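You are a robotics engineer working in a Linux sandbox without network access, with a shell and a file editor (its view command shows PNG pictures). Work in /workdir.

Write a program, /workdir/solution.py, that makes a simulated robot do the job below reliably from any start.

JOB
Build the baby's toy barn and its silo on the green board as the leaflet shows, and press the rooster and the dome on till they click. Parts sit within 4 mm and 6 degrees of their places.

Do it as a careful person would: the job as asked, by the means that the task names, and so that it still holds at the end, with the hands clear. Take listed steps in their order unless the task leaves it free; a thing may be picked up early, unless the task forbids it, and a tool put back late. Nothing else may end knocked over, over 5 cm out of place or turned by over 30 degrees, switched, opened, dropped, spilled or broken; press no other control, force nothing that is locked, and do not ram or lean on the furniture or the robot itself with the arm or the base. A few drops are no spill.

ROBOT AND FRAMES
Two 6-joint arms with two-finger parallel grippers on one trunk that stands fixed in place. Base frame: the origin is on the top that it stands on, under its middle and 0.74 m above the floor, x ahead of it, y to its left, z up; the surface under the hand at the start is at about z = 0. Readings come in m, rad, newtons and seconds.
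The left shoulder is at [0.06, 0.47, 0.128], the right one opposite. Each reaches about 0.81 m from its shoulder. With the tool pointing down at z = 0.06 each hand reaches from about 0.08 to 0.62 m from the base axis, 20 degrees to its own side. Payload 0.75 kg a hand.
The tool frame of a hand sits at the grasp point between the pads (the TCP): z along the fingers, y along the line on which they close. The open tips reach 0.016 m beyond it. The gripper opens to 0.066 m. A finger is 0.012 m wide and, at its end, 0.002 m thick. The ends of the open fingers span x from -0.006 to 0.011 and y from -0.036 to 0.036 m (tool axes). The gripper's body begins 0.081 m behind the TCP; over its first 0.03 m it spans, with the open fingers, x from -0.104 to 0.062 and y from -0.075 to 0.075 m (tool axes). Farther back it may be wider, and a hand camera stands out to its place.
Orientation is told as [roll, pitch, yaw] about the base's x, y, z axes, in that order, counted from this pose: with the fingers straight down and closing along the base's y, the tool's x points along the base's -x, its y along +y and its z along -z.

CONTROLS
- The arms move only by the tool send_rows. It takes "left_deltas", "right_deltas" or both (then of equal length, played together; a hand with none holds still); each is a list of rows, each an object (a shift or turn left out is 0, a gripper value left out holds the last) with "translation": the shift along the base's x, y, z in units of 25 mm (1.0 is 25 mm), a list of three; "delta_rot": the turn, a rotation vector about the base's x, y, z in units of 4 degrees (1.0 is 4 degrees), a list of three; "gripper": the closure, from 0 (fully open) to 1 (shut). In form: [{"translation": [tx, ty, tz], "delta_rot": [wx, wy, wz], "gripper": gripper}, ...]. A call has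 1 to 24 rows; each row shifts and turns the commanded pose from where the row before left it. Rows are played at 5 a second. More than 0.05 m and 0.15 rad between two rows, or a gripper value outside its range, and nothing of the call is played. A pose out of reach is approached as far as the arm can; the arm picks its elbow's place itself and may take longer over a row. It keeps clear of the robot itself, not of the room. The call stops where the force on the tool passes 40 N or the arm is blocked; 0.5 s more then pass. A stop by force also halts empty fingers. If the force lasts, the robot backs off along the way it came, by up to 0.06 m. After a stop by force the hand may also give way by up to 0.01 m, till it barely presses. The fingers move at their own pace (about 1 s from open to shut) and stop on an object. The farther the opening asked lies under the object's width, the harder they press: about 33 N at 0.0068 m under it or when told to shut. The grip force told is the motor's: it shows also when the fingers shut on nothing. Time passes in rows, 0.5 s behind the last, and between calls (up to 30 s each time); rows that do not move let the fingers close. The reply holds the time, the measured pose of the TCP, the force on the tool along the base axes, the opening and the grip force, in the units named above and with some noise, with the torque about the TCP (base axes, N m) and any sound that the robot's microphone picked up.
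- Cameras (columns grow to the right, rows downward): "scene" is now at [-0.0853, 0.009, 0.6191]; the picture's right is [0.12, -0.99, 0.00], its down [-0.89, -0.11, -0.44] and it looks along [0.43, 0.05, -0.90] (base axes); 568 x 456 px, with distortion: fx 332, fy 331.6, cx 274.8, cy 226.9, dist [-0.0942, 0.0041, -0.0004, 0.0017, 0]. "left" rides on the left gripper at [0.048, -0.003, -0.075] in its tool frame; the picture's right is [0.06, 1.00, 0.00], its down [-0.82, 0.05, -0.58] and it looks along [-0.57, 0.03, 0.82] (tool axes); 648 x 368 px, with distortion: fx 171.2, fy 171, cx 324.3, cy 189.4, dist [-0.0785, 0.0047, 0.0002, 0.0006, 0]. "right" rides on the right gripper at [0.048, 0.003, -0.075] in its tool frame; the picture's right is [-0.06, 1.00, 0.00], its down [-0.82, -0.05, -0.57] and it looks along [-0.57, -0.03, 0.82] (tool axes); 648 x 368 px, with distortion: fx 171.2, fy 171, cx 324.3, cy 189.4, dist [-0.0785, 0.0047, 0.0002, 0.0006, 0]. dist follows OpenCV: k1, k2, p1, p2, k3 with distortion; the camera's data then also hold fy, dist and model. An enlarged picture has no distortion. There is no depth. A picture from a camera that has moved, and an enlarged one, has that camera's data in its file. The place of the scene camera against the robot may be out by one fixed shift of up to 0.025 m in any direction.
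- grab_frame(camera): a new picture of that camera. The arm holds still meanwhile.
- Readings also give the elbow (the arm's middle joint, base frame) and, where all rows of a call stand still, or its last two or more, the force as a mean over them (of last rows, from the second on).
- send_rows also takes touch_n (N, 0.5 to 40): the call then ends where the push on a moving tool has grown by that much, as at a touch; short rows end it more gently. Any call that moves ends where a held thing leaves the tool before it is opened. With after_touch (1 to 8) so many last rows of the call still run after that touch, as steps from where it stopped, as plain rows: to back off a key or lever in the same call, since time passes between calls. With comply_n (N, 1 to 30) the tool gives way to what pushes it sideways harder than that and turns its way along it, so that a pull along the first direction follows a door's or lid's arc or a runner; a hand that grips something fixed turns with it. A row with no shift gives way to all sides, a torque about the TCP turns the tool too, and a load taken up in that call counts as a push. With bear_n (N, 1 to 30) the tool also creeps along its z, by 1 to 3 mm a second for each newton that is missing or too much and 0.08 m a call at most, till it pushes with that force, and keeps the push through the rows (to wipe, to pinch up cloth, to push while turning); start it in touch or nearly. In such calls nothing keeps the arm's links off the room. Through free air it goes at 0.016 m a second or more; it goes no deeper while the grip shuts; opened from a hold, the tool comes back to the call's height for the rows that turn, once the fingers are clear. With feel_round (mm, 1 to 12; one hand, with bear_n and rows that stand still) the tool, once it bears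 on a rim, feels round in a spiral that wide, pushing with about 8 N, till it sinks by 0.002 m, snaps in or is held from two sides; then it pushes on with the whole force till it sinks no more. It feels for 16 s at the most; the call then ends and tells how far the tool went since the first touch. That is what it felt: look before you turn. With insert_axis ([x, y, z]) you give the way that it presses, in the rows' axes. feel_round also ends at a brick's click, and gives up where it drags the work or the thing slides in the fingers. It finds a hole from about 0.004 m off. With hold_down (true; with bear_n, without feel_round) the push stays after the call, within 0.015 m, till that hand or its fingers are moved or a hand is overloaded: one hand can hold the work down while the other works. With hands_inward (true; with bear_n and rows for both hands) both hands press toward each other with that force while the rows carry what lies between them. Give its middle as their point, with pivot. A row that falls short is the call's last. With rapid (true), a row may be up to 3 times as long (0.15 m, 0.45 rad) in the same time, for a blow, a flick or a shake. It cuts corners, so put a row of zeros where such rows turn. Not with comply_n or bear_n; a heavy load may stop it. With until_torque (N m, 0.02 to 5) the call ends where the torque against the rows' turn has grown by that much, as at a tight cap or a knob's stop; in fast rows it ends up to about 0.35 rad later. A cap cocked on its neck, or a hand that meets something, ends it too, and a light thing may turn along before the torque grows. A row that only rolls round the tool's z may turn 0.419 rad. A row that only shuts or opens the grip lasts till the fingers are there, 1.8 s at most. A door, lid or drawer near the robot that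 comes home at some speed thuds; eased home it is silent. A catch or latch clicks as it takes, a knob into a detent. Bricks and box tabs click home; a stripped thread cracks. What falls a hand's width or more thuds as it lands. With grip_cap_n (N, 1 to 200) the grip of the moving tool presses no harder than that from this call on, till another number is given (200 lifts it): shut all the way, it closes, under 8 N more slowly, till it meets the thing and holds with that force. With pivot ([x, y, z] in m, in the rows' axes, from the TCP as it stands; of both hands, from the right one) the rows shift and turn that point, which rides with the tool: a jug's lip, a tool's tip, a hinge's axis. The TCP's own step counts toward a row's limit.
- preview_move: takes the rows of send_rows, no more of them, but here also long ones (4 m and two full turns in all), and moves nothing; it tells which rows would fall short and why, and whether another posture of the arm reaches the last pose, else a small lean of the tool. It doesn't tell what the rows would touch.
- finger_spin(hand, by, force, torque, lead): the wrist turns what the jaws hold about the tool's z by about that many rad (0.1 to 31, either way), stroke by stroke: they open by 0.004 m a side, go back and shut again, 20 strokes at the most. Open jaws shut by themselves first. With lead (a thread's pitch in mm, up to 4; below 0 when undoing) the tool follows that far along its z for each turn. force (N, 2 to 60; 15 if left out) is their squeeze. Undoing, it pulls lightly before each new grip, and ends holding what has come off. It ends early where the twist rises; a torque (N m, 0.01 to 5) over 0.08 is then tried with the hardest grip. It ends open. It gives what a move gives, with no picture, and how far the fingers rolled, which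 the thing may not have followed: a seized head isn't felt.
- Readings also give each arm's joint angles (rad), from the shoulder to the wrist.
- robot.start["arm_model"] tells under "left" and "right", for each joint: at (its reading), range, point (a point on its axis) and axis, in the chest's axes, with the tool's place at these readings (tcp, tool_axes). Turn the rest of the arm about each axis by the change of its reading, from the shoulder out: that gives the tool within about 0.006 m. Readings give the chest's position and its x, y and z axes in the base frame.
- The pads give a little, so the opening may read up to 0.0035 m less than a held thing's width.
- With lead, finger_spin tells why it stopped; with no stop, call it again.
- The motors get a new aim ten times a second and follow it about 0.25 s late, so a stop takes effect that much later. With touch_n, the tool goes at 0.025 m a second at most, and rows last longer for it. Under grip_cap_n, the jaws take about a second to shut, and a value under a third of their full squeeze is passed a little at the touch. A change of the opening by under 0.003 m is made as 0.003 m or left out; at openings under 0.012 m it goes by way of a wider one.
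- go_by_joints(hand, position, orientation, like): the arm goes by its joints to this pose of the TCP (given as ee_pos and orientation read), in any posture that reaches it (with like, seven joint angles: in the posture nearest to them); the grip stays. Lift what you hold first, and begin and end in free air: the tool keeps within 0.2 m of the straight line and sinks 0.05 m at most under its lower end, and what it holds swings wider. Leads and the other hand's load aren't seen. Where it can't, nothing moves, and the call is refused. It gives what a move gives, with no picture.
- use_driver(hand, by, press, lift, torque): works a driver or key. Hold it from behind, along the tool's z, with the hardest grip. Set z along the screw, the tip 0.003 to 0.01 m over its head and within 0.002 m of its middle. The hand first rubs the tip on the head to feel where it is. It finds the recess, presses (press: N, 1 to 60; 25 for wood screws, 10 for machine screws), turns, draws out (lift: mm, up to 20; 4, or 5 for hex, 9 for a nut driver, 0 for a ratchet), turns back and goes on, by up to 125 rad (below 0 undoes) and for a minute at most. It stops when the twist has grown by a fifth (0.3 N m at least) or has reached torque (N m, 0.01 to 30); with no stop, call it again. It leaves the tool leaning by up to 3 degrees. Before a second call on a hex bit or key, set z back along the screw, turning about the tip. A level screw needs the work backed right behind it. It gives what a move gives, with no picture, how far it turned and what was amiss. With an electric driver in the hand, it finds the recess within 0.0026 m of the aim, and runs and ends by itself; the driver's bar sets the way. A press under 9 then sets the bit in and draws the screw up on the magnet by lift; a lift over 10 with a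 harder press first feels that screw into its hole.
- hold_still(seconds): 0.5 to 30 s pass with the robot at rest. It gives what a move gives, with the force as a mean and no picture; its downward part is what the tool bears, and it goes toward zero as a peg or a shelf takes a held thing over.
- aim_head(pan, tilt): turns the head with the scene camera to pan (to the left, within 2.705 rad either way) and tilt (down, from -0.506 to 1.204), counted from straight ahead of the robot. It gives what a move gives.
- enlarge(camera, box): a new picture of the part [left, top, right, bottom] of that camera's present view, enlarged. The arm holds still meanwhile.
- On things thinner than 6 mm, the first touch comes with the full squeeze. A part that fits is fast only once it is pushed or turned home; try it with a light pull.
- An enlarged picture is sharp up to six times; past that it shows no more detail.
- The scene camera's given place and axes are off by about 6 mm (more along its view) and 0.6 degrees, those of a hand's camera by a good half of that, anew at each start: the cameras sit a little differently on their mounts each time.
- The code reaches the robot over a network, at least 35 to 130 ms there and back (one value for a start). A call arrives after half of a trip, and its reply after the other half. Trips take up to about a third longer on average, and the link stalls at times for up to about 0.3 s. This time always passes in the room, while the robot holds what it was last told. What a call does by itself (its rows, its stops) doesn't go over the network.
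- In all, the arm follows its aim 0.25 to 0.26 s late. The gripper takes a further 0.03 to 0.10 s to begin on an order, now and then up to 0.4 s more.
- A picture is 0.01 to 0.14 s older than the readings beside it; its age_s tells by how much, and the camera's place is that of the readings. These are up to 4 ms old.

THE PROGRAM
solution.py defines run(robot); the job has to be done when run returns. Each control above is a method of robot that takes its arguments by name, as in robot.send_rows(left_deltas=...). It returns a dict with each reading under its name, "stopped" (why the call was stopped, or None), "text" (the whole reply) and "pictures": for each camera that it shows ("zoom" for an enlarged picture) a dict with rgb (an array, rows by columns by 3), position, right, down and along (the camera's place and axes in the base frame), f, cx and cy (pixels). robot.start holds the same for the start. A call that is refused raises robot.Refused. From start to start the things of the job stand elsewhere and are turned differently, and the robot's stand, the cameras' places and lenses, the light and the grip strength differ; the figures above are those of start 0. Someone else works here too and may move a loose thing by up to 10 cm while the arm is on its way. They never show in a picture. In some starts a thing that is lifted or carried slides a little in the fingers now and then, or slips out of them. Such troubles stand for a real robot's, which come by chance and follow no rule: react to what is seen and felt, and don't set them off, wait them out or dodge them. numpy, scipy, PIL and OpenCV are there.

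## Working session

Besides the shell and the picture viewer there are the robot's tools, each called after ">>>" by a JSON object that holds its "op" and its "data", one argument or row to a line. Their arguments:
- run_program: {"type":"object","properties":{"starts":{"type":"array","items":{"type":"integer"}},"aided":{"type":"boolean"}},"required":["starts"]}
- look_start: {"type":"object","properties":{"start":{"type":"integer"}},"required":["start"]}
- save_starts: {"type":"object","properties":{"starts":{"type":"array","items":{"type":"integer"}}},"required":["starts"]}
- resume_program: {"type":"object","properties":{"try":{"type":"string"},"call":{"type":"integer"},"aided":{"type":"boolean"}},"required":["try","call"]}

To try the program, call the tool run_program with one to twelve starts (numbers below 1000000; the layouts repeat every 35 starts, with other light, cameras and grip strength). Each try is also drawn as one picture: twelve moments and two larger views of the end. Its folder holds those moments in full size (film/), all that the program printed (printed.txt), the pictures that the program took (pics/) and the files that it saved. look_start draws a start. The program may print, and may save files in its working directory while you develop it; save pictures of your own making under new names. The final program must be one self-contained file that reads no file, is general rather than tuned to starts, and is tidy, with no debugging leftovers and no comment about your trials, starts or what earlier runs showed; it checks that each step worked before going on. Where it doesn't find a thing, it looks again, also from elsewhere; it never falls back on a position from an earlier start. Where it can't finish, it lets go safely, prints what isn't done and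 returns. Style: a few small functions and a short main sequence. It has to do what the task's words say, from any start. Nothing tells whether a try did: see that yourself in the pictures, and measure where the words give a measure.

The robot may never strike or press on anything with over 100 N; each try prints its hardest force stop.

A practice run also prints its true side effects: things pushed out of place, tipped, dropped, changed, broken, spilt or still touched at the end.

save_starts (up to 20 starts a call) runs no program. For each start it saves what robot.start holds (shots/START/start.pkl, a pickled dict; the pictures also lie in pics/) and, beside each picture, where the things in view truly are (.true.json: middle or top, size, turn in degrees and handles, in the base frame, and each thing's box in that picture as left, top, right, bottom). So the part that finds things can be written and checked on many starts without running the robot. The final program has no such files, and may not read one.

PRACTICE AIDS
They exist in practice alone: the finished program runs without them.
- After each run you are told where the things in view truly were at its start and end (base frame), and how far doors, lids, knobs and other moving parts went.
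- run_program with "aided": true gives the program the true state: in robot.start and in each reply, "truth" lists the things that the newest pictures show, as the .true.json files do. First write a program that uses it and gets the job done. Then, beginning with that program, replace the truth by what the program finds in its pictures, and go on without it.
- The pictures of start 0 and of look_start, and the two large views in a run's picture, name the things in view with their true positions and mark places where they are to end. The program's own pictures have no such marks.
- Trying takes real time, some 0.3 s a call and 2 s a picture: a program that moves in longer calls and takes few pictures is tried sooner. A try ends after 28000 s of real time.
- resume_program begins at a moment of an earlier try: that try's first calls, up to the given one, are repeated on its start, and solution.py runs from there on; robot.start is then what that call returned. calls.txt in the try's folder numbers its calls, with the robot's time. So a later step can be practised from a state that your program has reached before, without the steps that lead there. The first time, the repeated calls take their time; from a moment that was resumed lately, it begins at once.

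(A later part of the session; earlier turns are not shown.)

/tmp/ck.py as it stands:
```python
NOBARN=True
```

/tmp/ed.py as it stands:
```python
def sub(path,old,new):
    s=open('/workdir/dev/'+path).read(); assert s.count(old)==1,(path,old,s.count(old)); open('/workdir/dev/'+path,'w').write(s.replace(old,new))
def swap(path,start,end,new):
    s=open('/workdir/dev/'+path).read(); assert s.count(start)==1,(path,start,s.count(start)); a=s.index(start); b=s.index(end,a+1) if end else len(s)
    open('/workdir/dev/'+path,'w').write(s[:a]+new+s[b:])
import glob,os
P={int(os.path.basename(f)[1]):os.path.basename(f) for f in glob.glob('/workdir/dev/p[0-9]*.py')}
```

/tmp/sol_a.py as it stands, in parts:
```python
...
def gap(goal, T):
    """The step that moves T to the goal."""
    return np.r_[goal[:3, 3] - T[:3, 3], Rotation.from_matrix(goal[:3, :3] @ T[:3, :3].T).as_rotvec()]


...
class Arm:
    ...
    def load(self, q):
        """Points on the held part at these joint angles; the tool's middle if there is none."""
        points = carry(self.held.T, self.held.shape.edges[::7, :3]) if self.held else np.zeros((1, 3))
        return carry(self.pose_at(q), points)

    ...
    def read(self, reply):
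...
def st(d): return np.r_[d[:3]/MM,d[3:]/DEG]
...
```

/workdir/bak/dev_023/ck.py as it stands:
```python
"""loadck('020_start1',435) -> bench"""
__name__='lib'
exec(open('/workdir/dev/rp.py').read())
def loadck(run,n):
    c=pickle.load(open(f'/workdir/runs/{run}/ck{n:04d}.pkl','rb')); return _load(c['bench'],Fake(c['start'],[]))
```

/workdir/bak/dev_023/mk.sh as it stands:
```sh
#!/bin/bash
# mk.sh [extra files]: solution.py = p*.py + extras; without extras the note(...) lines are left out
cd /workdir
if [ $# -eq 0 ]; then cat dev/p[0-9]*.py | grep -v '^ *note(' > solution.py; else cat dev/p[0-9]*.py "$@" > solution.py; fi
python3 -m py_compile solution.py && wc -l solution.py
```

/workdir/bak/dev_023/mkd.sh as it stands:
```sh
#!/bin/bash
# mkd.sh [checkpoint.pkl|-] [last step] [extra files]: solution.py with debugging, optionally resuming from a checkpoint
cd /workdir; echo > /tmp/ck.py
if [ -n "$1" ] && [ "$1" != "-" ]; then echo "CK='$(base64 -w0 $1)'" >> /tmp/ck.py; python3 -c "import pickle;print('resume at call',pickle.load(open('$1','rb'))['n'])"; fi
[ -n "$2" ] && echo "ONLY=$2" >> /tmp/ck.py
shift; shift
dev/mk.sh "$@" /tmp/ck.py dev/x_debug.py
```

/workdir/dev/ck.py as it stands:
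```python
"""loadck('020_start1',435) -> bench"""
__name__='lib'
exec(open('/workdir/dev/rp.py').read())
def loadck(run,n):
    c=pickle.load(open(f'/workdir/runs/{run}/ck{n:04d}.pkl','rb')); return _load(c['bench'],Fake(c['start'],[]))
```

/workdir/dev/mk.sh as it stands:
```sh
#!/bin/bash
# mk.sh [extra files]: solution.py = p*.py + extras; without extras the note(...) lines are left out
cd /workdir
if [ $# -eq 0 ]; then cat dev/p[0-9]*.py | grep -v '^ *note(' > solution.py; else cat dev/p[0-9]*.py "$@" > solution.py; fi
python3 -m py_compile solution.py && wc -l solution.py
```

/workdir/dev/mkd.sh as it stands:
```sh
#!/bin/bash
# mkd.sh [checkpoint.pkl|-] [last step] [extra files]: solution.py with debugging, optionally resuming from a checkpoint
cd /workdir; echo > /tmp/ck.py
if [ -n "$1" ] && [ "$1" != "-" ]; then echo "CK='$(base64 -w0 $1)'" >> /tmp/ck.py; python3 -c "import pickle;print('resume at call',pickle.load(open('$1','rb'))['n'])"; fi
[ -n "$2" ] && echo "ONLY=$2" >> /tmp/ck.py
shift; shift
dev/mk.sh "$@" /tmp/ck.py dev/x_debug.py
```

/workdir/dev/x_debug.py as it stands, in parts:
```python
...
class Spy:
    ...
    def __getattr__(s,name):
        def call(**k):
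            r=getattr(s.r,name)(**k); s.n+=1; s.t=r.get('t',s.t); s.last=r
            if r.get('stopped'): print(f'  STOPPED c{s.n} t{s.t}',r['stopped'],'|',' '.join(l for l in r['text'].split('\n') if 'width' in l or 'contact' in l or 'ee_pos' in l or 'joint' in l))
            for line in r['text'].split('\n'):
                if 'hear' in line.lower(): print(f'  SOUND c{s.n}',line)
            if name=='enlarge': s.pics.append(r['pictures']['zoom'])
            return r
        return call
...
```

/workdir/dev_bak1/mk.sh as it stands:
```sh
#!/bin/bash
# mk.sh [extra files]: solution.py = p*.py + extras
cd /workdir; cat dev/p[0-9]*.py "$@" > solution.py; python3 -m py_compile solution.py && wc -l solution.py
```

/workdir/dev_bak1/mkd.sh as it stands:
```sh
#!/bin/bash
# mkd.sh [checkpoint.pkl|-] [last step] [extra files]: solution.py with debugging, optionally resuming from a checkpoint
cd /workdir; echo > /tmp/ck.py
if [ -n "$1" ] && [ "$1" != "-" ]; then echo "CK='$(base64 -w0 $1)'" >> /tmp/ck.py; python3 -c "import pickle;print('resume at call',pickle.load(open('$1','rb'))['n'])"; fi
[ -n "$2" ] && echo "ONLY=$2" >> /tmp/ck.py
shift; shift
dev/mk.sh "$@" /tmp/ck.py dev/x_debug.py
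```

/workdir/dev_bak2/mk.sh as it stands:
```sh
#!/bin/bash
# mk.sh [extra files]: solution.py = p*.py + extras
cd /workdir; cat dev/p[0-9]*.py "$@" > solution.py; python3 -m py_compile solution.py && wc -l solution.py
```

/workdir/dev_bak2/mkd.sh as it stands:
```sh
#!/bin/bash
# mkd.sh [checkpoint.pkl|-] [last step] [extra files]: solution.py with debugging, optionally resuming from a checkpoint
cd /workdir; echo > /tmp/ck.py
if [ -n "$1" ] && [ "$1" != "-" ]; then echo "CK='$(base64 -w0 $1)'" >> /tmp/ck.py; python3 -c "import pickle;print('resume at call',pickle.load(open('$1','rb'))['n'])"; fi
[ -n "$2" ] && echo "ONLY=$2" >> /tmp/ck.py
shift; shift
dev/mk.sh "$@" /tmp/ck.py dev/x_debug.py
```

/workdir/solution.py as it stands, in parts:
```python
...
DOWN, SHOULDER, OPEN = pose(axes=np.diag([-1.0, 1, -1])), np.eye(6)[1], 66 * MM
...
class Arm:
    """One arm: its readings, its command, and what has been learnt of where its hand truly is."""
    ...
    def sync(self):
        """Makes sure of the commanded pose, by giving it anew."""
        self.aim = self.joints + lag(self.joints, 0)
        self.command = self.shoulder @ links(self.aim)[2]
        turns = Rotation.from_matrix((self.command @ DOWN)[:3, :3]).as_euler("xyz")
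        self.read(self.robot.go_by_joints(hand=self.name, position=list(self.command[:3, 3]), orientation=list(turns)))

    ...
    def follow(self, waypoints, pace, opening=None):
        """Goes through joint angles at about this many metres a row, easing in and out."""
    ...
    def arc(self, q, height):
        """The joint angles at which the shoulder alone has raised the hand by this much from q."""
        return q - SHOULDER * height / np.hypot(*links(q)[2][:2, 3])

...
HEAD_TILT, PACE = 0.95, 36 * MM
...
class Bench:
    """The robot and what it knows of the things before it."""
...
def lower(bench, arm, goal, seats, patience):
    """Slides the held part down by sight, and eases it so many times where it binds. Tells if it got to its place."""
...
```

View /workdir/view/a.jpg

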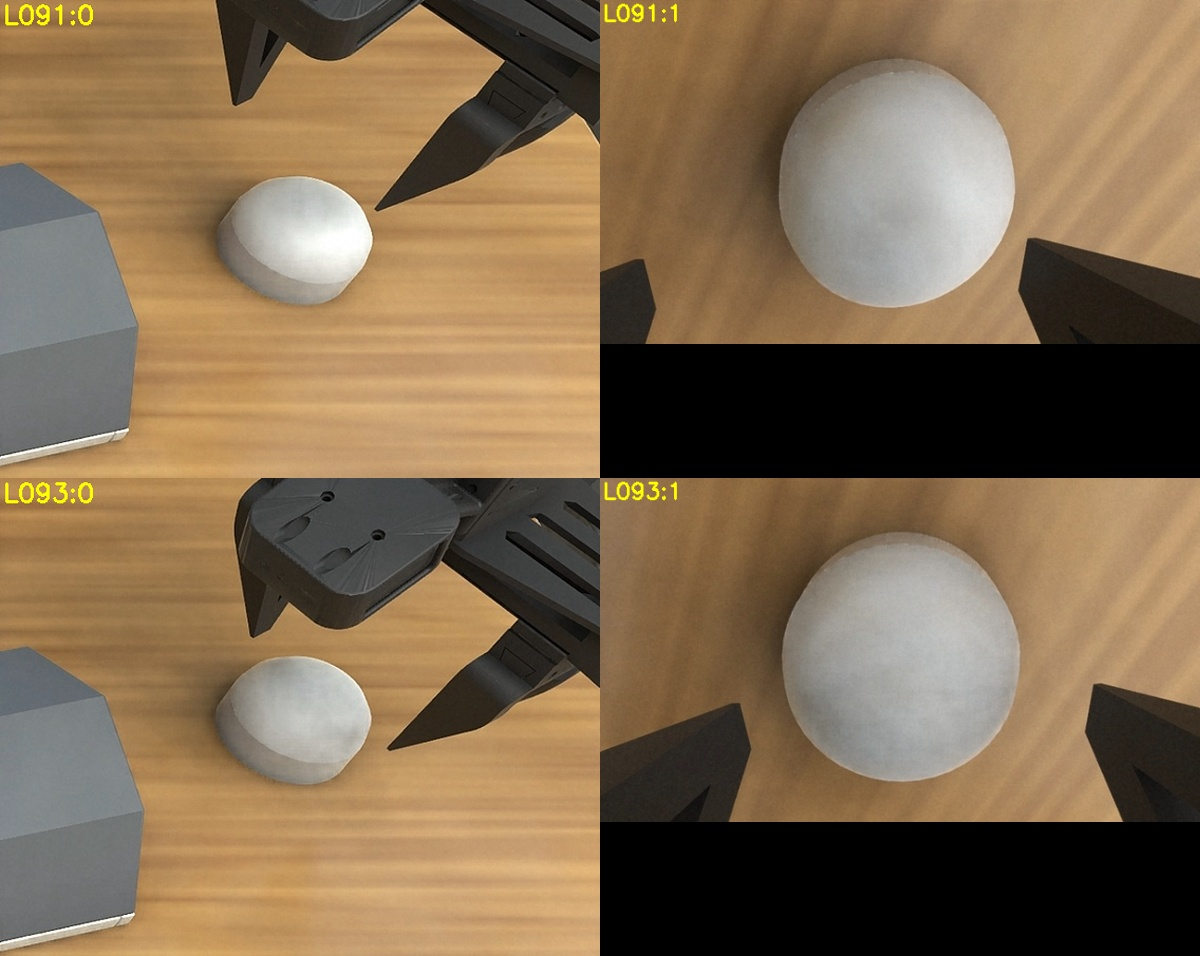

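```bash
cd /workdir; grep -h -i -o ".\{60\}\(short\|commanded pose\).\{80\}" runs/0[01]*/printed.txt 2>/dev/null | grep -v "held thing\|force on the tool" | sort | uniq -c | sort -rn | head -8 | cut -c1-260; sed -n 524,533p runs/029_start91/calls.txt; grep -B14 "STEP 13 dome call 527" runs/029_start91/log.txt | cut -c1-150; grep -l "settle 16 y-16.3" runs/02*/log.txt; python3 - <<'E'
exec(open('/workdir/dev/ck.py').read())
b=loadck('029_start91',527)
for a in b.arms: print(a.name,a.joints,a.aim,(a.command[:3,3]-a.told[:3,3])*1000,a.bias*1000)
b,p=load('029_start91','L090')
for a in b.arms: print(a.name,a.joints,a.aim,st(gap(a.command,a.told)),a.bias*1000)
E
```

```text
      1 and would fall short': 'row 1 (row 1: the arm is stretched; short by 0.329 m and 0.0 rad; no clear posture reaches the last pose from here)', 'tr
      1  hand would fall short: row 1 (row 1: the arm is stretched; short by 0.329 m and 0.0 rad; no clear posture reaches the last pose from here)', 'le
524 658.1 s send_rows
525 658.2 s enlarge
526 658.3 s enlarge
527 658.5 s enlarge
528 664.3 s send_rows
529 669.9 s send_rows
530 671.6 s send_rows
531 671.7 s enlarge
532 671.8 s enlarge
533 674.0 s send_rows
   lower [-0.3  0.6 37.2  0.5 -0.6  0.1] F [1.3 0.8 1.3]
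L085 c510 t644 r hand[-0.2 0.2 0.1 -0. -0. -0.1] obs[-0.1 0.1 0.  0.  0. -0. ] board[1.4 0.3 -0.1 -0. -0.  0.5]1.00/52,0.94/149,0.99/134 drum[1. -0.4 
   lower [ 0.6  0.6 22.5  1.5 -1.3  0.5] F [-5.3 -3.2  6. ]
     settle 0 a1.5
L086 c514 t648 r hand[-0.1 -0.1 -0.  0. -0.1 -0.1] obs[0.  0.2 0.2 -0.  0. -0.1] board[4.1 1.2 0.1 -0. -0.  1.5]0.94/83,0.92/140,0.97/143 drum[0.4 0. 
   lower [-0.  -0.7  7.2 -0.2 -0.2 -0.5] F [-1.2 -1.2  3. ]
     settle 0 z-1.0
L087 c518 t650 r hand[-0.2 -0.1 -0.1 -0.  0.1 0.1] obs[-0.  0.2 0.1 -0. -0. -0. ] board[3.5 2.3 0.1 -0. -0.  1.3]0.90/80,0.89/142,0.94/146 drum[0.4 0.
   lower [-0.3 -0.2  5.9  0.1 -0.3 -0. ] F [-0.8 -2.   0.6]
     settle 0 z-1.0
L088 c522 t653 r hand[0.  0.2 0.3 0.1 -0.1 -0. ] obs[-0.1 0.2 0.1 -0. -0. -0. ] board[3.6 2.2 0.1 -0. -0.  1.4]0.93/71,0.94/135,0.94/142 drum[0.3 0. -
   lower [-0.1 -0.7  8.3 -0.2  0.1  0. ] F [-4.  -4.   3.7]
L089 c527 t658 r hand[-0.1 0.1 0.2 -0.1 0.2 -0.1] obs[-0. -0.1 -0.1 -0. -0.  0.1] board[0.2 -0.2 0.1 0. -0.  0.1]0.87/89,0.91/158,0.92/71 drum[-0.2 -0
PLACED drum [ 0.6 -0.2 -0.2 -0.   0.3  0.1]
==== STEP 13 dome call 527 t658
runs/029_start91/log.txt
left [-1.66 -0.23  2.16  1.23  0.77 -1.57] [-1.66 -0.24  2.16  1.24  0.77 -1.58] [-1.91 -1.3   0.55] [ 0.68  0.29 -0.3   0.34 -0.44  0.3 ]
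right [ 1.63  0.06  2.3  -1.66  0.99  2.26] [ 1.69  0.07  2.29 -1.58  1.05  2.26] [-15.72  -4.16  -0.47] [21.6  18.79 -8.07 21.84 22.37 -2.4 ]
left [-0.03 -0.6   1.77  0.02  1.79 -0.02] [ 0.   -0.61  1.74 -0.    1.8   0.  ] [-1.86  0.42  5.64 -0.22 -1.36 -0.19] [ 6.47  2.12 -6.21 -5.76  2.69  6.21]
right [-0.03  0.14  1.88 -0.    1.15 -2.19] [-0.04  0.09  1.99  0.    1.04 -2.2 ] [-14.37  -2.74 -11.39   0.05  -2.71  -0.43] [ 9.12  7.15  0.35  9.29  9.66 -2.91]
```

```bash
cd /workdir; cat > dev/x_short.py <<'E'

def run(robot):
    np.set_printoptions(precision=3,suppress=True)
    bench=Bench(robot); known=set(robot.start)
    for arm in bench.arms:
        arm.sync(); arm.follow([arm.arc(arm.joints, 0.1), arm.home], PACE, OPEN)
    arm=bench.arms[1]
    real=robot.send_rows
    class R:
        def __getattr__(s,n): return getattr(robot,n)
        def send_rows(s,**k):
            r=real(**k); extra={k:v for k,v in r.items() if k not in known}
            print('   ',r['stopped'],extra,[l for l in r['text'].split('\n') if not l.startswith(('left_','right_','t:','chest','head'))]); return r
    arm.robot=R()
    def go(q,tag):
        try: arm.follow([q],PACE/2)
        except Mishap as m: print(m)
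        print(tag,'cmd-told',(arm.command[:3,3]-arm.told[:3,3])*1000,arm.joints-q,arm.force)
    go(np.array([1.2,-0.2,2.0,-1.66,0.99,2.26]),'a')
    for w in (1.5,1.6,1.7,1.8): go(np.array([w,-0.1,2.2,-1.66,0.99,2.26]),'w%.1f'%w)
    go(np.array([1.2,-0.2,2.0,-1.66,0.99,2.26]),'a')
    go(arm.home,'home')
    arm.sync(); go(arm.home,'home synced')
E
dev/mk.sh dev/x_short.py; sed -i '/^ *note(/d' solution.py
```

```text
2034 solution.py
```

>>> {"op": "run_program", "data": {
  "starts": [91],
  "aided": true
}}

```text
start 91: the program ran to its end; ended at 39 s after 15 calls; force stops 0; side effects: none; picture: runs/030_start91/film.png
truly, at the start (base frame, m): barn board middle [0.231, 0.023, 0.065], turned -78.0 degrees; window wall middle [0.423, 0.271, 0.05], turned -91.0 degrees; end wall middle [0.373, 0.271, 0.05], turned -91.0 degrees; end wall middle [0.323, 0.272, 0.05], turned -91.0 degrees; door wall middle [0.273, 0.272, 0.05], turned -91.0 degrees; corner post middle [0.26, 0.42, 0.055], turned -90.0 degrees; corner post middle [0.316, 0.42, 0.055], turned -90.0 degrees; corner post middle [0.372, 0.42, 0.055], turned -90.0 degrees; corner post middle [0.428, 0.419, 0.055], turned -90.0 degrees; barn roof middle [0.367, -0.299, 0.049], turned -77.0 degrees; silo drum middle [0.43, -0.046, 0.024], turned 61.0 degrees; silo drum middle [0.215, -0.219, 0.024], turned 150.0 degrees; rooster vane middle [0.198, -0.455, 0.006], turned -180.0 degrees; silo dome middle [0.416, -0.496, 0.017], turned 9.0 degrees; slotted stand middle [0.348, 0.272, 0.011], turned -91.0 degrees; barn leaflet middle [0.614, -0.019, 0.133], turned -97.0 degrees
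truly, at the end (base frame, m): barn board middle [0.231, 0.023, 0.065], turned -78.0 degrees; window wall middle [0.423, 0.271, 0.05], turned -91.0 degrees; end wall middle [0.373, 0.271, 0.05], turned -91.0 degrees; end wall middle [0.323, 0.272, 0.05], turned -91.0 degrees; door wall middle [0.273, 0.272, 0.05], turned -91.0 degrees; corner post middle [0.26, 0.42, 0.055], turned -90.0 degrees; corner post middle [0.316, 0.42, 0.055], turned -90.0 degrees; corner post middle [0.372, 0.42, 0.055], turned -90.0 degrees; corner post middle [0.428, 0.419, 0.055], turned -90.0 degrees; barn roof middle [0.367, -0.299, 0.049], turned -77.0 degrees; silo drum middle [0.43, -0.046, 0.024], turned 61.0 degrees; silo drum middle [0.215, -0.219, 0.024], turned 150.0 degrees; rooster vane middle [0.198, -0.455, 0.006], turned -180.0 degrees; silo dome middle [0.416, -0.496, 0.017], turned 9.0 degrees; post holder middle [0.344, 0.42, 0.01], turned -90.0 degrees; slotted stand middle [0.348, 0.272, 0.011], turned -91.0 degrees
    None {"right joints allow a turn about the tool's z of": [1.222, -4.712]} ["right joints allow a turn about the tool's z of: [1.222, -4.712]"]
    None {"right joints allow a turn about the tool's z of": [0.698, -5.236]} ["right joints allow a turn about the tool's z of: [0.698, -5.236]"]
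a cmd-told [-1.756  2.179  1.849] [-0.005 -0.004  0.001 -0.001 -0.002  0.005] [0.4 0.4 1.5]
    None {"right joints allow a turn about the tool's z of": [0.698, -5.236]} ["right joints allow a turn about the tool's z of: [0.698, -5.236]"]
w1.5 cmd-told [-0.495  0.115  1.178] [ 0.002  0.001 -0.003  0.001  0.005 -0.001] [0.2 0.5 3.1]
    None {"right joints allow a turn about the tool's z of": [0.698, -5.236]} ["right joints allow a turn about the tool's z of: [0.698, -5.236]"]
w1.6 cmd-told [-1.044 -1.333  7.939] [-0.001  0.003 -0.003 -0.002 -0.002  0.004] [0.2 3.6 1.2]
    None {"right joints allow a turn about the tool's z of": [0.698, -5.236]} ["right joints allow a turn about the tool's z of: [0.698, -5.236]"]
w1.7 cmd-told [-0.844 -1.794 11.674] [-0.001  0.004  0.001  0.001  0.001 -0.001] [ 0.1  5.6 -1.2]
    None {"right joints allow a turn about the tool's z of": [0.698, -5.236]} ["right joints allow a turn about the tool's z of: [0.698, -5.236]"]
w1.8 cmd-told [-0.046 -1.427 12.078] [ 0.002  0.001 -0.002 -0.001  0.002 -0.003] [ 0.1  3.2 -2.3]
    None {"right joints allow a turn about the tool's z of": [0.698, -5.236]} ["right joints allow a turn about the tool's z of: [0.698, -5.236]"]
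a cmd-told [-0.654 -5.819 17.539] [ 0.    -0.001  0.001  0.002 -0.001  0.   ] [ 0.7 -0.5 -3.5]
    None {"right joints allow a turn about the tool's z of": [2.269, -3.665]} ["right joints allow a turn about the tool's z of: [2.269, -3.665]"]
    None {"right joints allow a turn about the tool's z of": [2.967, -2.967]} ["right joints allow a turn about the tool's z of: [2.967, -2.967]"]
home cmd-told [-3.562  0.486  7.226] [-0.001  0.009  0.    -0.004 -0.001  0.002] [ 1.4  0.3 -3.7]
    None {"right joints allow a turn about the tool's z of": [2.967, -2.967]} ["right joints allow a turn about the tool's z of: [2.967, -2.967]"]
home synced cmd-told [-2.988  0.339  5.41 ] [ 0.005  0.006 -0.    -0.003  0.     0.004] [ 2.5 -1.   0. ]
```

```bash
cd /workdir; grep -E "^L0(7[6-9]|8)|====|settle|LEG" runs/029_start91/log.txt | tail -48 | head -32 | cut -c1-100; python3 - <<'E'
exec(open('/workdir/dev/ck.py').read())
for k in range(76,91):
    try: b,p=load('029_start91','L%03d'%k)
    except Exception as e: continue
    a=b.arms[1]; print(k,a.joints,st(gap(a.command,a.told)),(a.aim-a.joints)*1000,a.force)
E
```

```text
     settle 12 c2.1 x-4.9 y-5.4 y-7.7 y-4.0 y-3.2 y-2.8 c2.5 c2.5 y-2.5 b-2.6 b-2.6 b-2.5
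     settle 9 y2.5 y-5.0 y-4.6 y-5.6 y-3.4 y-3.3 y-2.7 x-2.6 y-2.2 c1.6
     settle 9 y-6.2 y-9.9 y-9.4 y-8.1 y-4.1 y-3.2 y-2.9 b-2.6 b-2.6 b-2.6
     settle 11 x-3.4 y-5.7 y-5.6 y-4.5 y-4.2 y-3.6 y-2.7 y-1.8 c1.7 y-3.0 y-1.7 b-1.5
L076 c436 t578 r hand[0.2 0.1 0.1 0. -0.1 -0. ] obs[0. -0.1 -0.1 0.  0.  0. ] board[0. -0. 0. 0. 0. 
L077 c440 t580 r hand[-0.1 0.2 0.3 0. -0. -0. ] obs[-0. -0. 0. 0. -0. -0.] board[-0. -0. 0. 0. 0. -0
     settle 11 z2.4 y-5.8 y-5.7 y-4.7 y-4.2 y-3.2 y-3.6 c2.6 c2.4 c2.3 c2.3 c2.3
L078 c455 t595 r hand[0.1 -0.1 -0.2 0.  0.  0. ] obs[0.1 -0.1 -0.1 0.  0.  0. ] board[0.1 -0.  0. -0
     settle 9 y2.8 y-6.6 y-6.5 y-5.1 y-6.6 y-3.8 y-3.1 y-3.3 y-2.0 c1.8
L079 c468 t607 r hand[0.2 -0.2 0.1 -0.  0. -0.1] obs[0. -0. -0.1 -0.  0.  0. ] board[-0. 0. 0. -0. 0
L080 c472 t610 r hand[-0.1 0.1 -0.1 0.  0.  0.1] obs[0. -0. -0. -0. 0. 0.] board[0. -0. -0.1 0.  0. 
     settle 9 x-5.5 y-6.9 y-6.1 y-7.1 y-5.1 y-4.1 y-3.3 c2.9 b-2.9 b-3.1
L081 c485 t622 r hand[-0.2 0.  0.1 -0.  0.1 -0. ] obs[-0. -0. 0. 0. -0. -0.] board[-0.  0.  0.1 -0. 
     settle 9 z3.3 y-5.5 y-5.4 y-6.1 y-3.7 y-3.3 y-3.0 x-2.3 x-1.7 c1.5
L082 c498 t634 r hand[0.  0.2 -0.3 -0.2 -0.1 0.2] obs[0. -0. 0. 0. 0. -0.] board[-0. -0. 0. -0. -0. 
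L083 c502 t637 r hand[0.1 -0.  0.4 0.2 0.1 -0. ] obs[-0.  0.  0.1 0.  0. -0. ] board[-0.  0.1 0.  0.
L084 c506 t640 r hand[0. -0.2 -0.1 -0. -0. -0. ] obs[-0.2 0.1 0.2 -0.  0.  0.1] board[0.1 -0.1 -0.1 
L085 c510 t644 r hand[-0.2 0.2 0.1 -0. -0. -0.1] obs[-0.1 0.1 0.  0.  0. -0. ] board[1.4 0.3 -0.1 -0
     settle 0 a1.5
L086 c514 t648 r hand[-0.1 -0.1 -0.  0. -0.1 -0.1] obs[0.  0.2 0.2 -0.  0. -0.1] board[4.1 1.2 0.1 -
     settle 0 z-1.0
L087 c518 t650 r hand[-0.2 -0.1 -0.1 -0.  0.1 0.1] obs[-0.  0.2 0.1 -0. -0. -0. ] board[3.5 2.3 0.1 
     settle 0 z-1.0
L088 c522 t653 r hand[0.  0.2 0.3 0.1 -0.1 -0. ] obs[-0.1 0.2 0.1 -0. -0. -0. ] board[3.6 2.2 0.1 -0
L089 c527 t658 r hand[-0.1 0.1 0.2 -0.1 0.2 -0.1] obs[-0. -0.1 -0.1 -0. -0.  0.1] board[0.2 -0.2 0.1
==== STEP 13 dome call 527 t658
LEG dome right cost 2.3 spot False axis [ 0.  0. -1.] [-1.2  2.2 20. ]
     settle 8 y-12.5 z-13.9 z-17.1 z-19.6 z-21.3 z-22.7 z-23.8 z-24.4 z-23.8
==== RECOVER call 545 t687
==== STEP 13 dome call 559 t702
LEG dome right cost 2.4 spot False axis [ 0.  0. -1.] [-1.2  2.2 20. ]
     settle 0 z-1.1
76 [ 1.55 -0.    2.1  -1.29  0.92  1.88] [-14.37  -2.8    0.47   0.31   0.5   -1.75] [47.58  1.93 -8.1  33.02 61.67 22.82] [-0.1  1.2 -1.9]
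77 [ 1.55  0.01  2.1  -1.29  0.92  1.88] [-14.51  -2.25  -8.73  -0.91   0.56  -2.01] [48.02 24.42 -8.25 38.22 63.02 24.15] [ 0.8 -1.8  0.5]
78 [ 1.53 -0.01  2.09 -1.27  0.89  1.85] [-14.49  -3.13   0.18   0.45   0.73  -1.93] [46.79 -0.37 -5.37 34.76 60.5  26.98] [-0.7  3.7 -0.6]
79 [ 1.54 -0.    2.11 -1.3   0.91  1.89] [-13.95  -2.91   0.35   0.2    0.45  -1.88] [ 47.13   3.22 -10.02  36.87  64.33  18.45] [0.5 2.  0.1]
80 [ 1.54  0.01  2.1  -1.3   0.91  1.89] [-14.27  -1.48  -9.51  -1.24   0.4   -1.74] [47.38 27.93 -9.15 35.98 60.69 18.34] [-0.4 -0.2  1.2]
81 [ 1.53 -0.02  2.11 -1.27  0.87  1.87] [-14.5   -2.6    0.72   0.2    0.55  -1.78] [ 49.11   1.39 -10.25  36.1   64.55  19.54] [-0.1  2.5 -1.2]
82 [ 1.55  0.    2.09 -1.29  0.93  1.87] [-14.38  -2.55  -0.5    0.21   0.66  -1.79] [46.52  4.72 -9.19 35.62 59.65 21.84] [ 0.6  1.4 -1.9]
83 [ 1.55  0.02  2.09 -1.3   0.93  1.87] [-14.92  -1.91  -8.4   -1.03   0.73  -1.61] [46.16 21.4  -8.7  42.01 56.79 18.7 ] [ 0.7 -2.5  0.2]
84 [ 1.56  0.07  2.12 -1.36  0.94  1.98] [-14.5   -3.38 -10.51  -1.03   0.38  -1.83] [47.85 28.75 -3.98 39.39 59.48 25.78] [1.3 0.8 1.3]
85 [ 1.56  0.11  2.17 -1.47  0.93  2.1 ] [-13.3   -2.68 -14.12  -1.57   0.79  -2.25] [ 44.12  41.24 -15.38  61.86  55.44   8.17] [-5.3 -3.2  6. ]
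86 [ 1.55  0.17  2.2  -1.59  0.95  2.24] [-15.04  -2.59 -10.4   -0.92   0.4   -1.91] [ 50.41  31.4  -11.36  62.96  53.92   6.23] [-1.2 -1.2  3. ]
87 [ 1.53  0.18  2.22 -1.67  0.93  2.28] [-13.43  -2.08 -10.52  -0.88   0.85  -1.81] [ 44.62  27.51 -11.82  69.12  40.41  -3.13] [-0.8 -2.   0.6]
88 [ 1.51  0.18  2.23 -1.74  0.92  2.31] [-13.38  -1.98 -10.82  -0.68   0.49  -1.95] [ 47.99  32.2  -11.31  66.55  50.88   2.97] [-4.  -4.   3.7]
89 [ 1.63  0.06  2.31 -1.67  0.99  2.27] [-15.72  -4.16  -0.47   0.3    0.71  -2.29] [ 60.98   6.01 -16.08  87.12  62.99  -8.82] [ 1.3  5.5 -2.1]
90 [-0.03  0.14  1.88 -0.    1.15 -2.19] [-14.37  -2.74 -11.39   0.05  -2.71  -0.43] [ -11.52  -50.43  110.63    4.27 -108.41   -5.47] [-2.2  0.2  0.4]
```

```bash
cd /workdir; grep -n -E "^L0(6[4-9]|7[0-2])|====|LEG|STOP" runs/029_start91/log.txt | tail -45 | head -22 | cut -c1-90; python3 - <<'E'
exec(open('/workdir/dev/ck.py').read())
for k in range(60,76):
    try: b,p=load('029_start91','L%03d'%k)
    except Exception as e: continue
    a=b.arms[1]; print(k,a.joints,st(gap(a.command,a.told)),a.force)
E
```

```text
22:==== STEP 11 drum call 73 t93
23:LEG drum left cost 0.7 spot False axis [ 0.1 -0.6 -0.8] [-0.4  2.1 41.1]
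31:==== RECOVER call 86 t113
33:==== STEP 11 drum call 104 t128
34:LEG drum right cost 0.7 spot False axis [ 0.6  0.  -0.8] [-2.1  0.  41.1]
42:==== RECOVER call 118 t160
52:==== STEP 11 drum call 160 t213
53:LEG drum right cost 0.7 spot False axis [ 0.3 -0.5 -0.8] [-1.   1.8 41.1]
77:==== STEP 12 drum call 209 t280
78:LEG drum right cost 2.2 spot False axis [-0.2  0.9 -0.5] [ 0.8 -4.7 39.7]
86:==== RECOVER call 223 t315
88:==== STEP 12 drum call 238 t329
89:LEG drum right cost 0.2 spot False axis [-0.2  0.1 -1. ] [-0.9  0.3 41.4]
97:==== RECOVER call 251 t352
107:==== STEP 12 drum call 296 t418
108:LEG drum right cost 20.8 spot False axis [-0.4 -0.7 -0.5] [ 2.4  4.2 39.7]
110:L064 c302 t442 r hand[0. -0.1 0.6 0.1 -0.1 -0.1] drum[-0.  0.  0.1 0.  0.1 0. ]0.93/15
112:L065 c315 t458 r hand[0.1 0.5 0.2 -0.1 -0.  0. ] drum[-0.  1.2 0.2 -0.8 0.7 0.9]0.94/1
113:L066 c320 t467 r hand[-1.1 -0.6 -0.5 -0.1 -0.3 -0. ] obs[1.  0.2 0.1 0.2 0. -0. ] boar
116:L067 c340 t487 r hand[0.4 -0.4 0.3 0.1 0.2 0.1] obs[-1.3 0.4 -3.2 0.5 -0. -0.3] board[
120:L068 c355 t504 r hand[-0.1 0.2 -0.1 0.1 -0.1 -0. ] obs[-0.3 -0.4 -0.9 0.1 -0. -0. ] bo
124:L069 c368 t517 r hand[0.1 -0.1 0.2 0.  0.  0. ] obs[0.1 -0.3 -0.3 0.1 0. -0. ] board[-
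60 [ 1.26 -0.35  2.12 -0.03  0.72 -0.02] [-0.19 -1.61  9.87  1.87 -0.71  0.07] [1.2 4.9 1.1]
61 [ 0.85 -0.04  1.77  0.49  1.08 -1.19] [ 1.73  2.3   6.25  0.75 -0.11 -0.1 ] [-3.5 -3.2 -1.8]
62 [0.95 0.37 1.17 0.37 1.48 1.7 ] [-1.15  1.9   6.65  0.52 -0.33 -0.21] [-4.1 -6.5 -3.9]
63 [0.5  0.07 2.23 0.14 1.49 1.  ] [-1.79  0.16 -1.37 -0.15  0.33 -0.21] [ 1.2 -0.8  2.8]
64 [0.52 0.08 2.32 0.16 1.39 1.  ] [-2.17  0.05 -0.61  0.18  0.17  0.13] [ 1.5 -0.6  2.3]
65 [ 0.52 -0.11  2.24  0.16  1.66  1.04] [-11.56  -1.07  -6.11  -0.19   0.96  -0.23] [ 0.4  0.2 -3.6]
66 [ 1.52 -0.04  2.05 -1.25  0.91  1.7 ] [-14.93  -0.93  -8.53  -0.95   0.25  -1.85] [ 1.  -1.9  0.5]
67 [ 1.43 -0.1   2.17 -1.21  0.65  1.89] [-16.39  -2.21   0.39   0.21   0.87  -1.21] [ 1.2  1.2 -1.7]
68 [ 1.54 -0.02  2.14 -1.35  0.87  1.94] [-13.61  -2.48   0.17   0.46   0.59  -1.56] [ 0.8  2.1 -2. ]
69 [ 1.54  0.    2.1  -1.28  0.92  1.86] [-13.39  -3.1    0.36   0.54   0.46  -1.79] [ 0.5  1.5 -1.9]
70 [ 1.54  0.01  2.1  -1.29  0.91  1.86] [-13.82  -2.49 -10.19  -1.01   0.5   -1.87] [-0.1 -0.4  1.7]
71 [ 1.54 -0.01  2.09 -1.27  0.92  1.83] [-13.14  -3.01   6.11   1.25   0.55  -2.02] [ 0.   0.3 -4.6]
72 [ 1.53 -0.02  2.1  -1.26  0.89  1.85] [-14.38  -3.3    0.34   0.37   0.5   -1.86] [ 1.1  2.4 -1.5]
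73 [ 1.55  0.    2.1  -1.29  0.92  1.87] [-13.57  -2.51   0.07   0.4    0.46  -1.8 ] [-0.8  0.9 -2.8]
74 [ 1.55  0.01  2.1  -1.29  0.92  1.86] [-13.8   -2.34  -9.57  -1.07   0.44  -1.99] [ 0.9 -1.2  1.1]
75 [ 1.53 -0.02  2.1  -1.25  0.88  1.83] [-13.76  -2.88   0.46   0.32   0.48  -1.8 ] [ 0.7  1.9 -1.4]
```

```bash
cd /workdir; python3 - <<'E'
exec(open('/tmp/ed.py').read())
sub('x_debug.py','''                if 'hear' in line.lower(): print(f'  SOUND c{s.n}',line)
''','''                if 'hear' in line.lower(): print(f'  SOUND c{s.n}',line)
                elif name=='send_rows' and not r.get('stopped') and not line.startswith(('left_','right_','t:','chest','head','truth','left joints','right joints')): print(f'  TEXT c{s.n}',line[:300])
''')
E
sed -n 108,113p runs/029_start91/log.txt | cut -c1-200
cat > /tmp/x_stop.py <<'E'
_cg=check_grip
def check_grip(bench,arm):
    print('Mishap check',st(gap(arm.command,arm.told)),[l for l in open('log.txt') if 'TEXT' in l]); raise SystemExit
_send=Arm.send
def send(self,*a,**k):
    _send(self,*a,**k); print('   sent',self.name,st(gap(self.command,self.told)),self.force,self.joints*100)
Arm.send=send
E
dev/mkd.sh runs/029_start91/ck0296.pkl 99; cat /tmp/x_stop.py >> solution.py; sed -i 's/raise SystemExit/raise ValueError/' solution.py
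```

```text
LEG drum right cost 20.8 spot False axis [-0.4 -0.7 -0.5] [ 2.4  4.2 39.7]
L063 c299 t439 r hand[1.1 0.3 -0.5 -0.1 0.  0.1] drum[-0.3 0.6 0.8 -0.1 -0.1 0. ]0.94/151,0.75/162
L064 c302 t442 r hand[0. -0.1 0.6 0.1 -0.1 -0.1] drum[-0.  0.  0.1 0.  0.1 0. ]0.93/151,0.91/155
     settle 8 z-8.4 z-8.3 z-8.4 z-8.5 z-8.6 z-8.6 z-8.8 z-8.8 z-8.9
L065 c315 t458 r hand[0.1 0.5 0.2 -0.1 -0.  0. ] drum[-0.  1.2 0.2 -0.8 0.7 0.9]0.94/133,0.93/120
L066 c320 t467 r hand[-1.1 -0.6 -0.5 -0.1 -0.3 -0. ] obs[1.  0.2 0.1 0.2 0. -0. ] board[0. 0.1 0. 0. 0. 0. ]0.96/266,0.94/244,0.93/227 drum[-0.2 0.1 0.4 -0.1 -0.3 0.1]0.93/76,0.92/119,0.85/101
resume at call 296
2126 solution.py
```

>>> {"op": "resume_program", "data": {
  "try": "029_start91",
  "call": 296,
  "aided": true
}}

```text
start 91: the program ran to its end; ended at 432 s after 9 calls; force stops 0; side effects: barn post4 is still touched; barn silo1 was dropped, not set down; picture: runs/031_start91/film.png
truly, at the start (base frame, m): barn board middle [0.231, 0.023, 0.065], turned -78.0 degrees; window wall middle [0.423, 0.271, 0.05], turned -91.0 degrees; end wall middle [0.373, 0.271, 0.05], turned -91.0 degrees; end wall middle [0.323, 0.272, 0.05], turned -91.0 degrees; door wall middle [0.273, 0.272, 0.05], turned -91.0 degrees; corner post middle [0.26, 0.42, 0.055], turned -90.0 degrees; corner post middle [0.316, 0.42, 0.055], turned -90.0 degrees; corner post middle [0.372, 0.42, 0.055], turned -90.0 degrees; corner post middle [0.428, 0.419, 0.055], turned -90.0 degrees; barn roof middle [0.367, -0.299, 0.049], turned -77.0 degrees; silo drum middle [0.43, -0.046, 0.024], turned 61.0 degrees; silo drum middle [0.215, -0.219, 0.024], turned 150.0 degrees; rooster vane middle [0.198, -0.455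, 0.006], turned -180.0 degrees; silo dome middle [0.416, -0.496, 0.017], turned 9.0 degrees; slotted stand middle [0.348, 0.272, 0.011], turned -91.0 degrees; barn leaflet middle [0.614, -0.019, 0.133], turned -97.0 degrees
truly, at the end (base frame, m): barn board middle [0.231, 0.023, 0.065], turned -78.0 degrees; window wall middle [0.423, 0.271, 0.05], turned -91.0 degrees; end wall middle [0.373, 0.271, 0.05], turned -91.0 degrees; end wall middle [0.323, 0.272, 0.05], turned -91.0 degrees; door wall middle [0.273, 0.272, 0.05], turned -91.0 degrees; corner post middle [0.259, 0.42, 0.055], turned -90.0 degrees; corner post middle [0.315, 0.42, 0.055], turned -90.0 degrees; corner post middle [0.371, 0.42, 0.055], turned -90.0 degrees; corner post middle [0.427, 0.419, 0.099], turned -90.0 degrees; barn roof middle [0.368, -0.3, 0.049], turned -76.0 degrees; silo drum middle [0.157, -0.361, 0.025], turned -117.0 degrees; silo drum middle [0.252, -0.074, 0.046], turned 38.0 degrees; rooster vane middle [0.198, -0.455, 0.006], turned -180.0 degrees; silo dome middle [0.416, -0.496, 0.017], turned 9.0 degrees; post holder middle [0.343, 0.42, 0.01], turned -90.0 degrees; slotted stand middle [0.348, 0.272, 0.011], turned -91.0 degrees
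Mishap check [ 3.1 -0.9 16.3 -0.4 -2.5  0.1] []
e 1900, in build
    put(bench, fetch(bench, spares(bench, step, 20 * MM) or spares(bench, step), goal.world), goal)
               ~~~~~^^^^^^^^^^^^^^^^^^^^^^^^^^^^^^^^^^^^^^^^^^^^^^^^^^^^^^^^^^^^^^^^^^^^^^^^
  File "solution.py", line 1646, in fetch
    check_grip(bench, arm)
    ~~~~~~~~~~^^^^^^^^^^^^
  File "solution.py", line 2129, in check_grip
    print('Mishap check',st(gap(arm.command,arm.told)),[l for l in open('log.txt') if 'TEXT' in l]); raise ValueError
                                                                                                     ^^^^^^^^^^^^^^^^
ValueError
```

```bash
cd /workdir; dev/mkd.sh runs/029_start91/ck0296.pkl 99; (echo "NOBARN=True; DROPS={}"; cat dev/x_fault.py /tmp/x_stop.py | sed 's/raise SystemExit/raise ValueError/') >> solution.py
```

```text
resume at call 296
2126 solution.py
```

>>> {"op": "resume_program", "data": {
  "try": "029_start91",
  "call": 296,
  "aided": true
}}

```text
start 91: the program ran to its end; ended at 455 s after 17 calls; force stops 0; side effects: barn silo1 is still touched; barn silo1 was dropped, not set down; picture: runs/032_start91/film.png
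truly, at the start (base frame, m): barn board middle [0.231, 0.023, 0.065], turned -78.0 degrees; window wall middle [0.423, 0.271, 0.05], turned -91.0 degrees; end wall middle [0.373, 0.271, 0.05], turned -91.0 degrees; end wall middle [0.323, 0.272, 0.05], turned -91.0 degrees; door wall middle [0.273, 0.272, 0.05], turned -91.0 degrees; corner post middle [0.26, 0.42, 0.055], turned -90.0 degrees; corner post middle [0.316, 0.42, 0.055], turned -90.0 degrees; corner post middle [0.372, 0.42, 0.055], turned -90.0 degrees; corner post middle [0.428, 0.419, 0.055], turned -90.0 degrees; barn roof middle [0.367, -0.299, 0.049], turned -77.0 degrees; silo drum middle [0.43, -0.046, 0.024], turned 61.0 degrees; silo drum middle [0.215, -0.219, 0.024], turned 150.0 degrees; rooster vane middle [0.198, -0.455, 0.006], turned -180.0 degrees; silo dome middle [0.416, -0.496, 0.017], turned 9.0 degrees; slotted stand middle [0.348, 0.272, 0.011], turned -91.0 degrees; barn leaflet middle [0.614, -0.019, 0.133], turned -97.0 degrees
truly, at the end (base frame, m): barn board middle [0.231, 0.023, 0.065], turned -78.0 degrees; window wall middle [0.423, 0.271, 0.05], turned -91.0 degrees; end wall middle [0.373, 0.271, 0.05], turned -91.0 degrees; end wall middle [0.323, 0.272, 0.05], turned -91.0 degrees; door wall middle [0.273, 0.272, 0.05], turned -91.0 degrees; corner post middle [0.26, 0.42, 0.055], turned -90.0 degrees; corner post middle [0.316, 0.42, 0.055], turned -90.0 degrees; corner post middle [0.372, 0.42, 0.055], turned -90.0 degrees; corner post middle [0.428, 0.419, 0.055], turned -90.0 degrees; barn roof middle [0.368, -0.3, 0.049], turned -76.0 degrees; silo drum middle [0.163, -0.359, 0.111], turned -118.0 degrees; silo drum middle [0.252, -0.074, 0.046],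 turned 38.0 degrees; rooster vane middle [0.198, -0.455, 0.006], turned -180.0 degrees; silo dome middle [0.416, -0.496, 0.017], turned 9.0 degrees; post holder middle [0.344, 0.42, 0.01], turned -90.0 degrees; slotted stand middle [0.348, 0.272, 0.011], turned -91.0 degrees
Mishap check [-13.6  -1.5  -4.3  -0.6   1.3  -0.3] ["  TEXT c303 right hand out of reach, approached as far as the arm can: row 4 (row 4: the arm would meet the robot's body; short by 0.005 m and 0.0 rad)\n"]
e 1900, in build
    put(bench, fetch(bench, spares(bench, step, 20 * MM) or spares(bench, step), goal.world), goal)
               ~~~~~^^^^^^^^^^^^^^^^^^^^^^^^^^^^^^^^^^^^^^^^^^^^^^^^^^^^^^^^^^^^^^^^^^^^^^^^
  File "solution.py", line 1646, in fetch
    check_grip(bench, arm)
    ~~~~~~~~~~^^^^^^^^^^^^
  File "solution.py", line 2167, in check_grip
    print('Mishap check',st(gap(arm.command,arm.told)),[l for l in open('log.txt') if 'TEXT' in l]); raise ValueError
                                                                                                     ^^^^^^^^^^^^^^^^
ValueError
```

```bash
cd /workdir; grep -v "^ \+File\|^ \+[~^]" runs/032_start91/log.txt | head -40 | cut -c1-260
```

```text
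==== STEP 12 drum call 296 t0
LEG drum right cost 20.8 spot False axis [-0.4 -0.7 -0.5] [ 2.4  4.2 39.7]
   sent right [-1.8  0.4 -1.  -0.2  0.1 -0.3] [ 1.3 -0.2  1.6] [ 49.8   7.  222.9  14.5 148.9  99.7]
L001 c299 t437 r hand[0.7 0.5 -0.4 0.  0.1 -0. ] drum[-0.3 0.6 0.9 -0.1 -0.1 0. ]0.94/151,0.72/162
   sent right [-1.6  0.4 -0.7  0.  -0.   0. ] [ 0.4 -0.8  3.3] [ 51.8   7.7 232.2  16.1 139.5  99.9]
L002 c302 t439 r hand[0.6 -0.  0.2 -0. -0.1 0. ] drum[-0.  0.  0.  0.  0.1 -0. ]0.92/151,0.88/156
  TEXT c303 right hand out of reach, approached as far as the arm can: row 4 (row 4: the arm would meet the robot's body; short by 0.005 m and 0.0 rad)
   sent right [-7.1 -0.7 -6.7  0.3  0.3  0.4] [ 0.8 -0.3  3.2] [ 52.8   9.  238.   16.8 132.   99.9]
   sent right [-4.  -0.1 -1.5 -0.1  0.4 -0.2] [-1.4 -0.5 -0.9] [ 52.9   9.  238.1  16.6 131.9  99.3]
   sent right [-5.3 -0.5 -2.3 -0.1  0.4  0. ] [-2.  -1.2 -1.7] [ 52.8   9.  238.   16.7 132.   99.1]
   sent right [-6.4 -1.1 -2.9 -0.3  0.7 -0. ] [-1.8 -0.6 -1.5] [ 52.8   9.  238.   16.8 132.1  98.9]
   sent right [-7.7 -1.4 -3.5 -0.4  1.  -0.1] [-0.2  1.1 -1.7] [ 52.8   8.9 238.   16.7 132.   98.9]
   sent right [-8.8 -1.7 -4.  -0.4  1.2 -0. ] [ 1.   0.7 -3.2] [ 52.8   8.9 238.   16.7 132.   98.8]
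   sent right [-10.1  -1.9  -4.6  -0.6   1.3  -0.1] [-1.1  0.5 -2.4] [ 52.8   8.9 238.   16.6 132.   98.6]
   sent right [-11.1  -2.1  -5.5  -0.6   1.5  -0. ] [ 0.1  0.8 -3.7] [ 52.7   8.8 238.   16.7 132.2  98.7]
   sent right [-12.5  -1.7  -6.4  -0.8   1.6  -0.2] [ 0.   1.  -3.2] [ 52.3   8.8 237.9  16.5 132.6  98.2]
     settle 8 z-7.6 z-7.3 z-7.4 z-7.5 z-7.7 z-7.7 z-7.7 z-7.9 z-8.2
   sent right [-12.6  -1.7  -6.9  -0.7   1.6  -0.1] [1.6 0.8 0.8] [ 52.4   8.6 237.8  16.4 132.8  98.5]
   sent right [-13.6  -1.5  -4.3  -0.6   1.3  -0.3] [ 0.  -0.4 -3.7] [ 51.8 -11.4 224.4  15.9 164.8 103.4]
Mishap check [-13.6  -1.5  -4.3  -0.6   1.3  -0.3] ["  TEXT c303 right hand out of reach, approached as far as the arm can: row 4 (row 4: the arm would meet the robot's body; short by 0.005 m and 0.0 rad)\n"]
Traceback Traceback (most recent call last):
    try: _run(Spy(robot))
    assemble(bench)
    try: _assemble(bench); print('Done silo')
    insist(bench, advance, bench)
    return action(*arguments)
    build(bench, step)
    _build(bench,step)
    put(bench, fetch(bench, spares(bench, step, 20 * MM) or spares(bench, step), goal.world), goal)
    check_grip(bench, arm)
    print('Mishap check',st(gap(arm.command,arm.told)),[l for l in open('log.txt') if 'TEXT' in l]); raise ValueError
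ValueError
```

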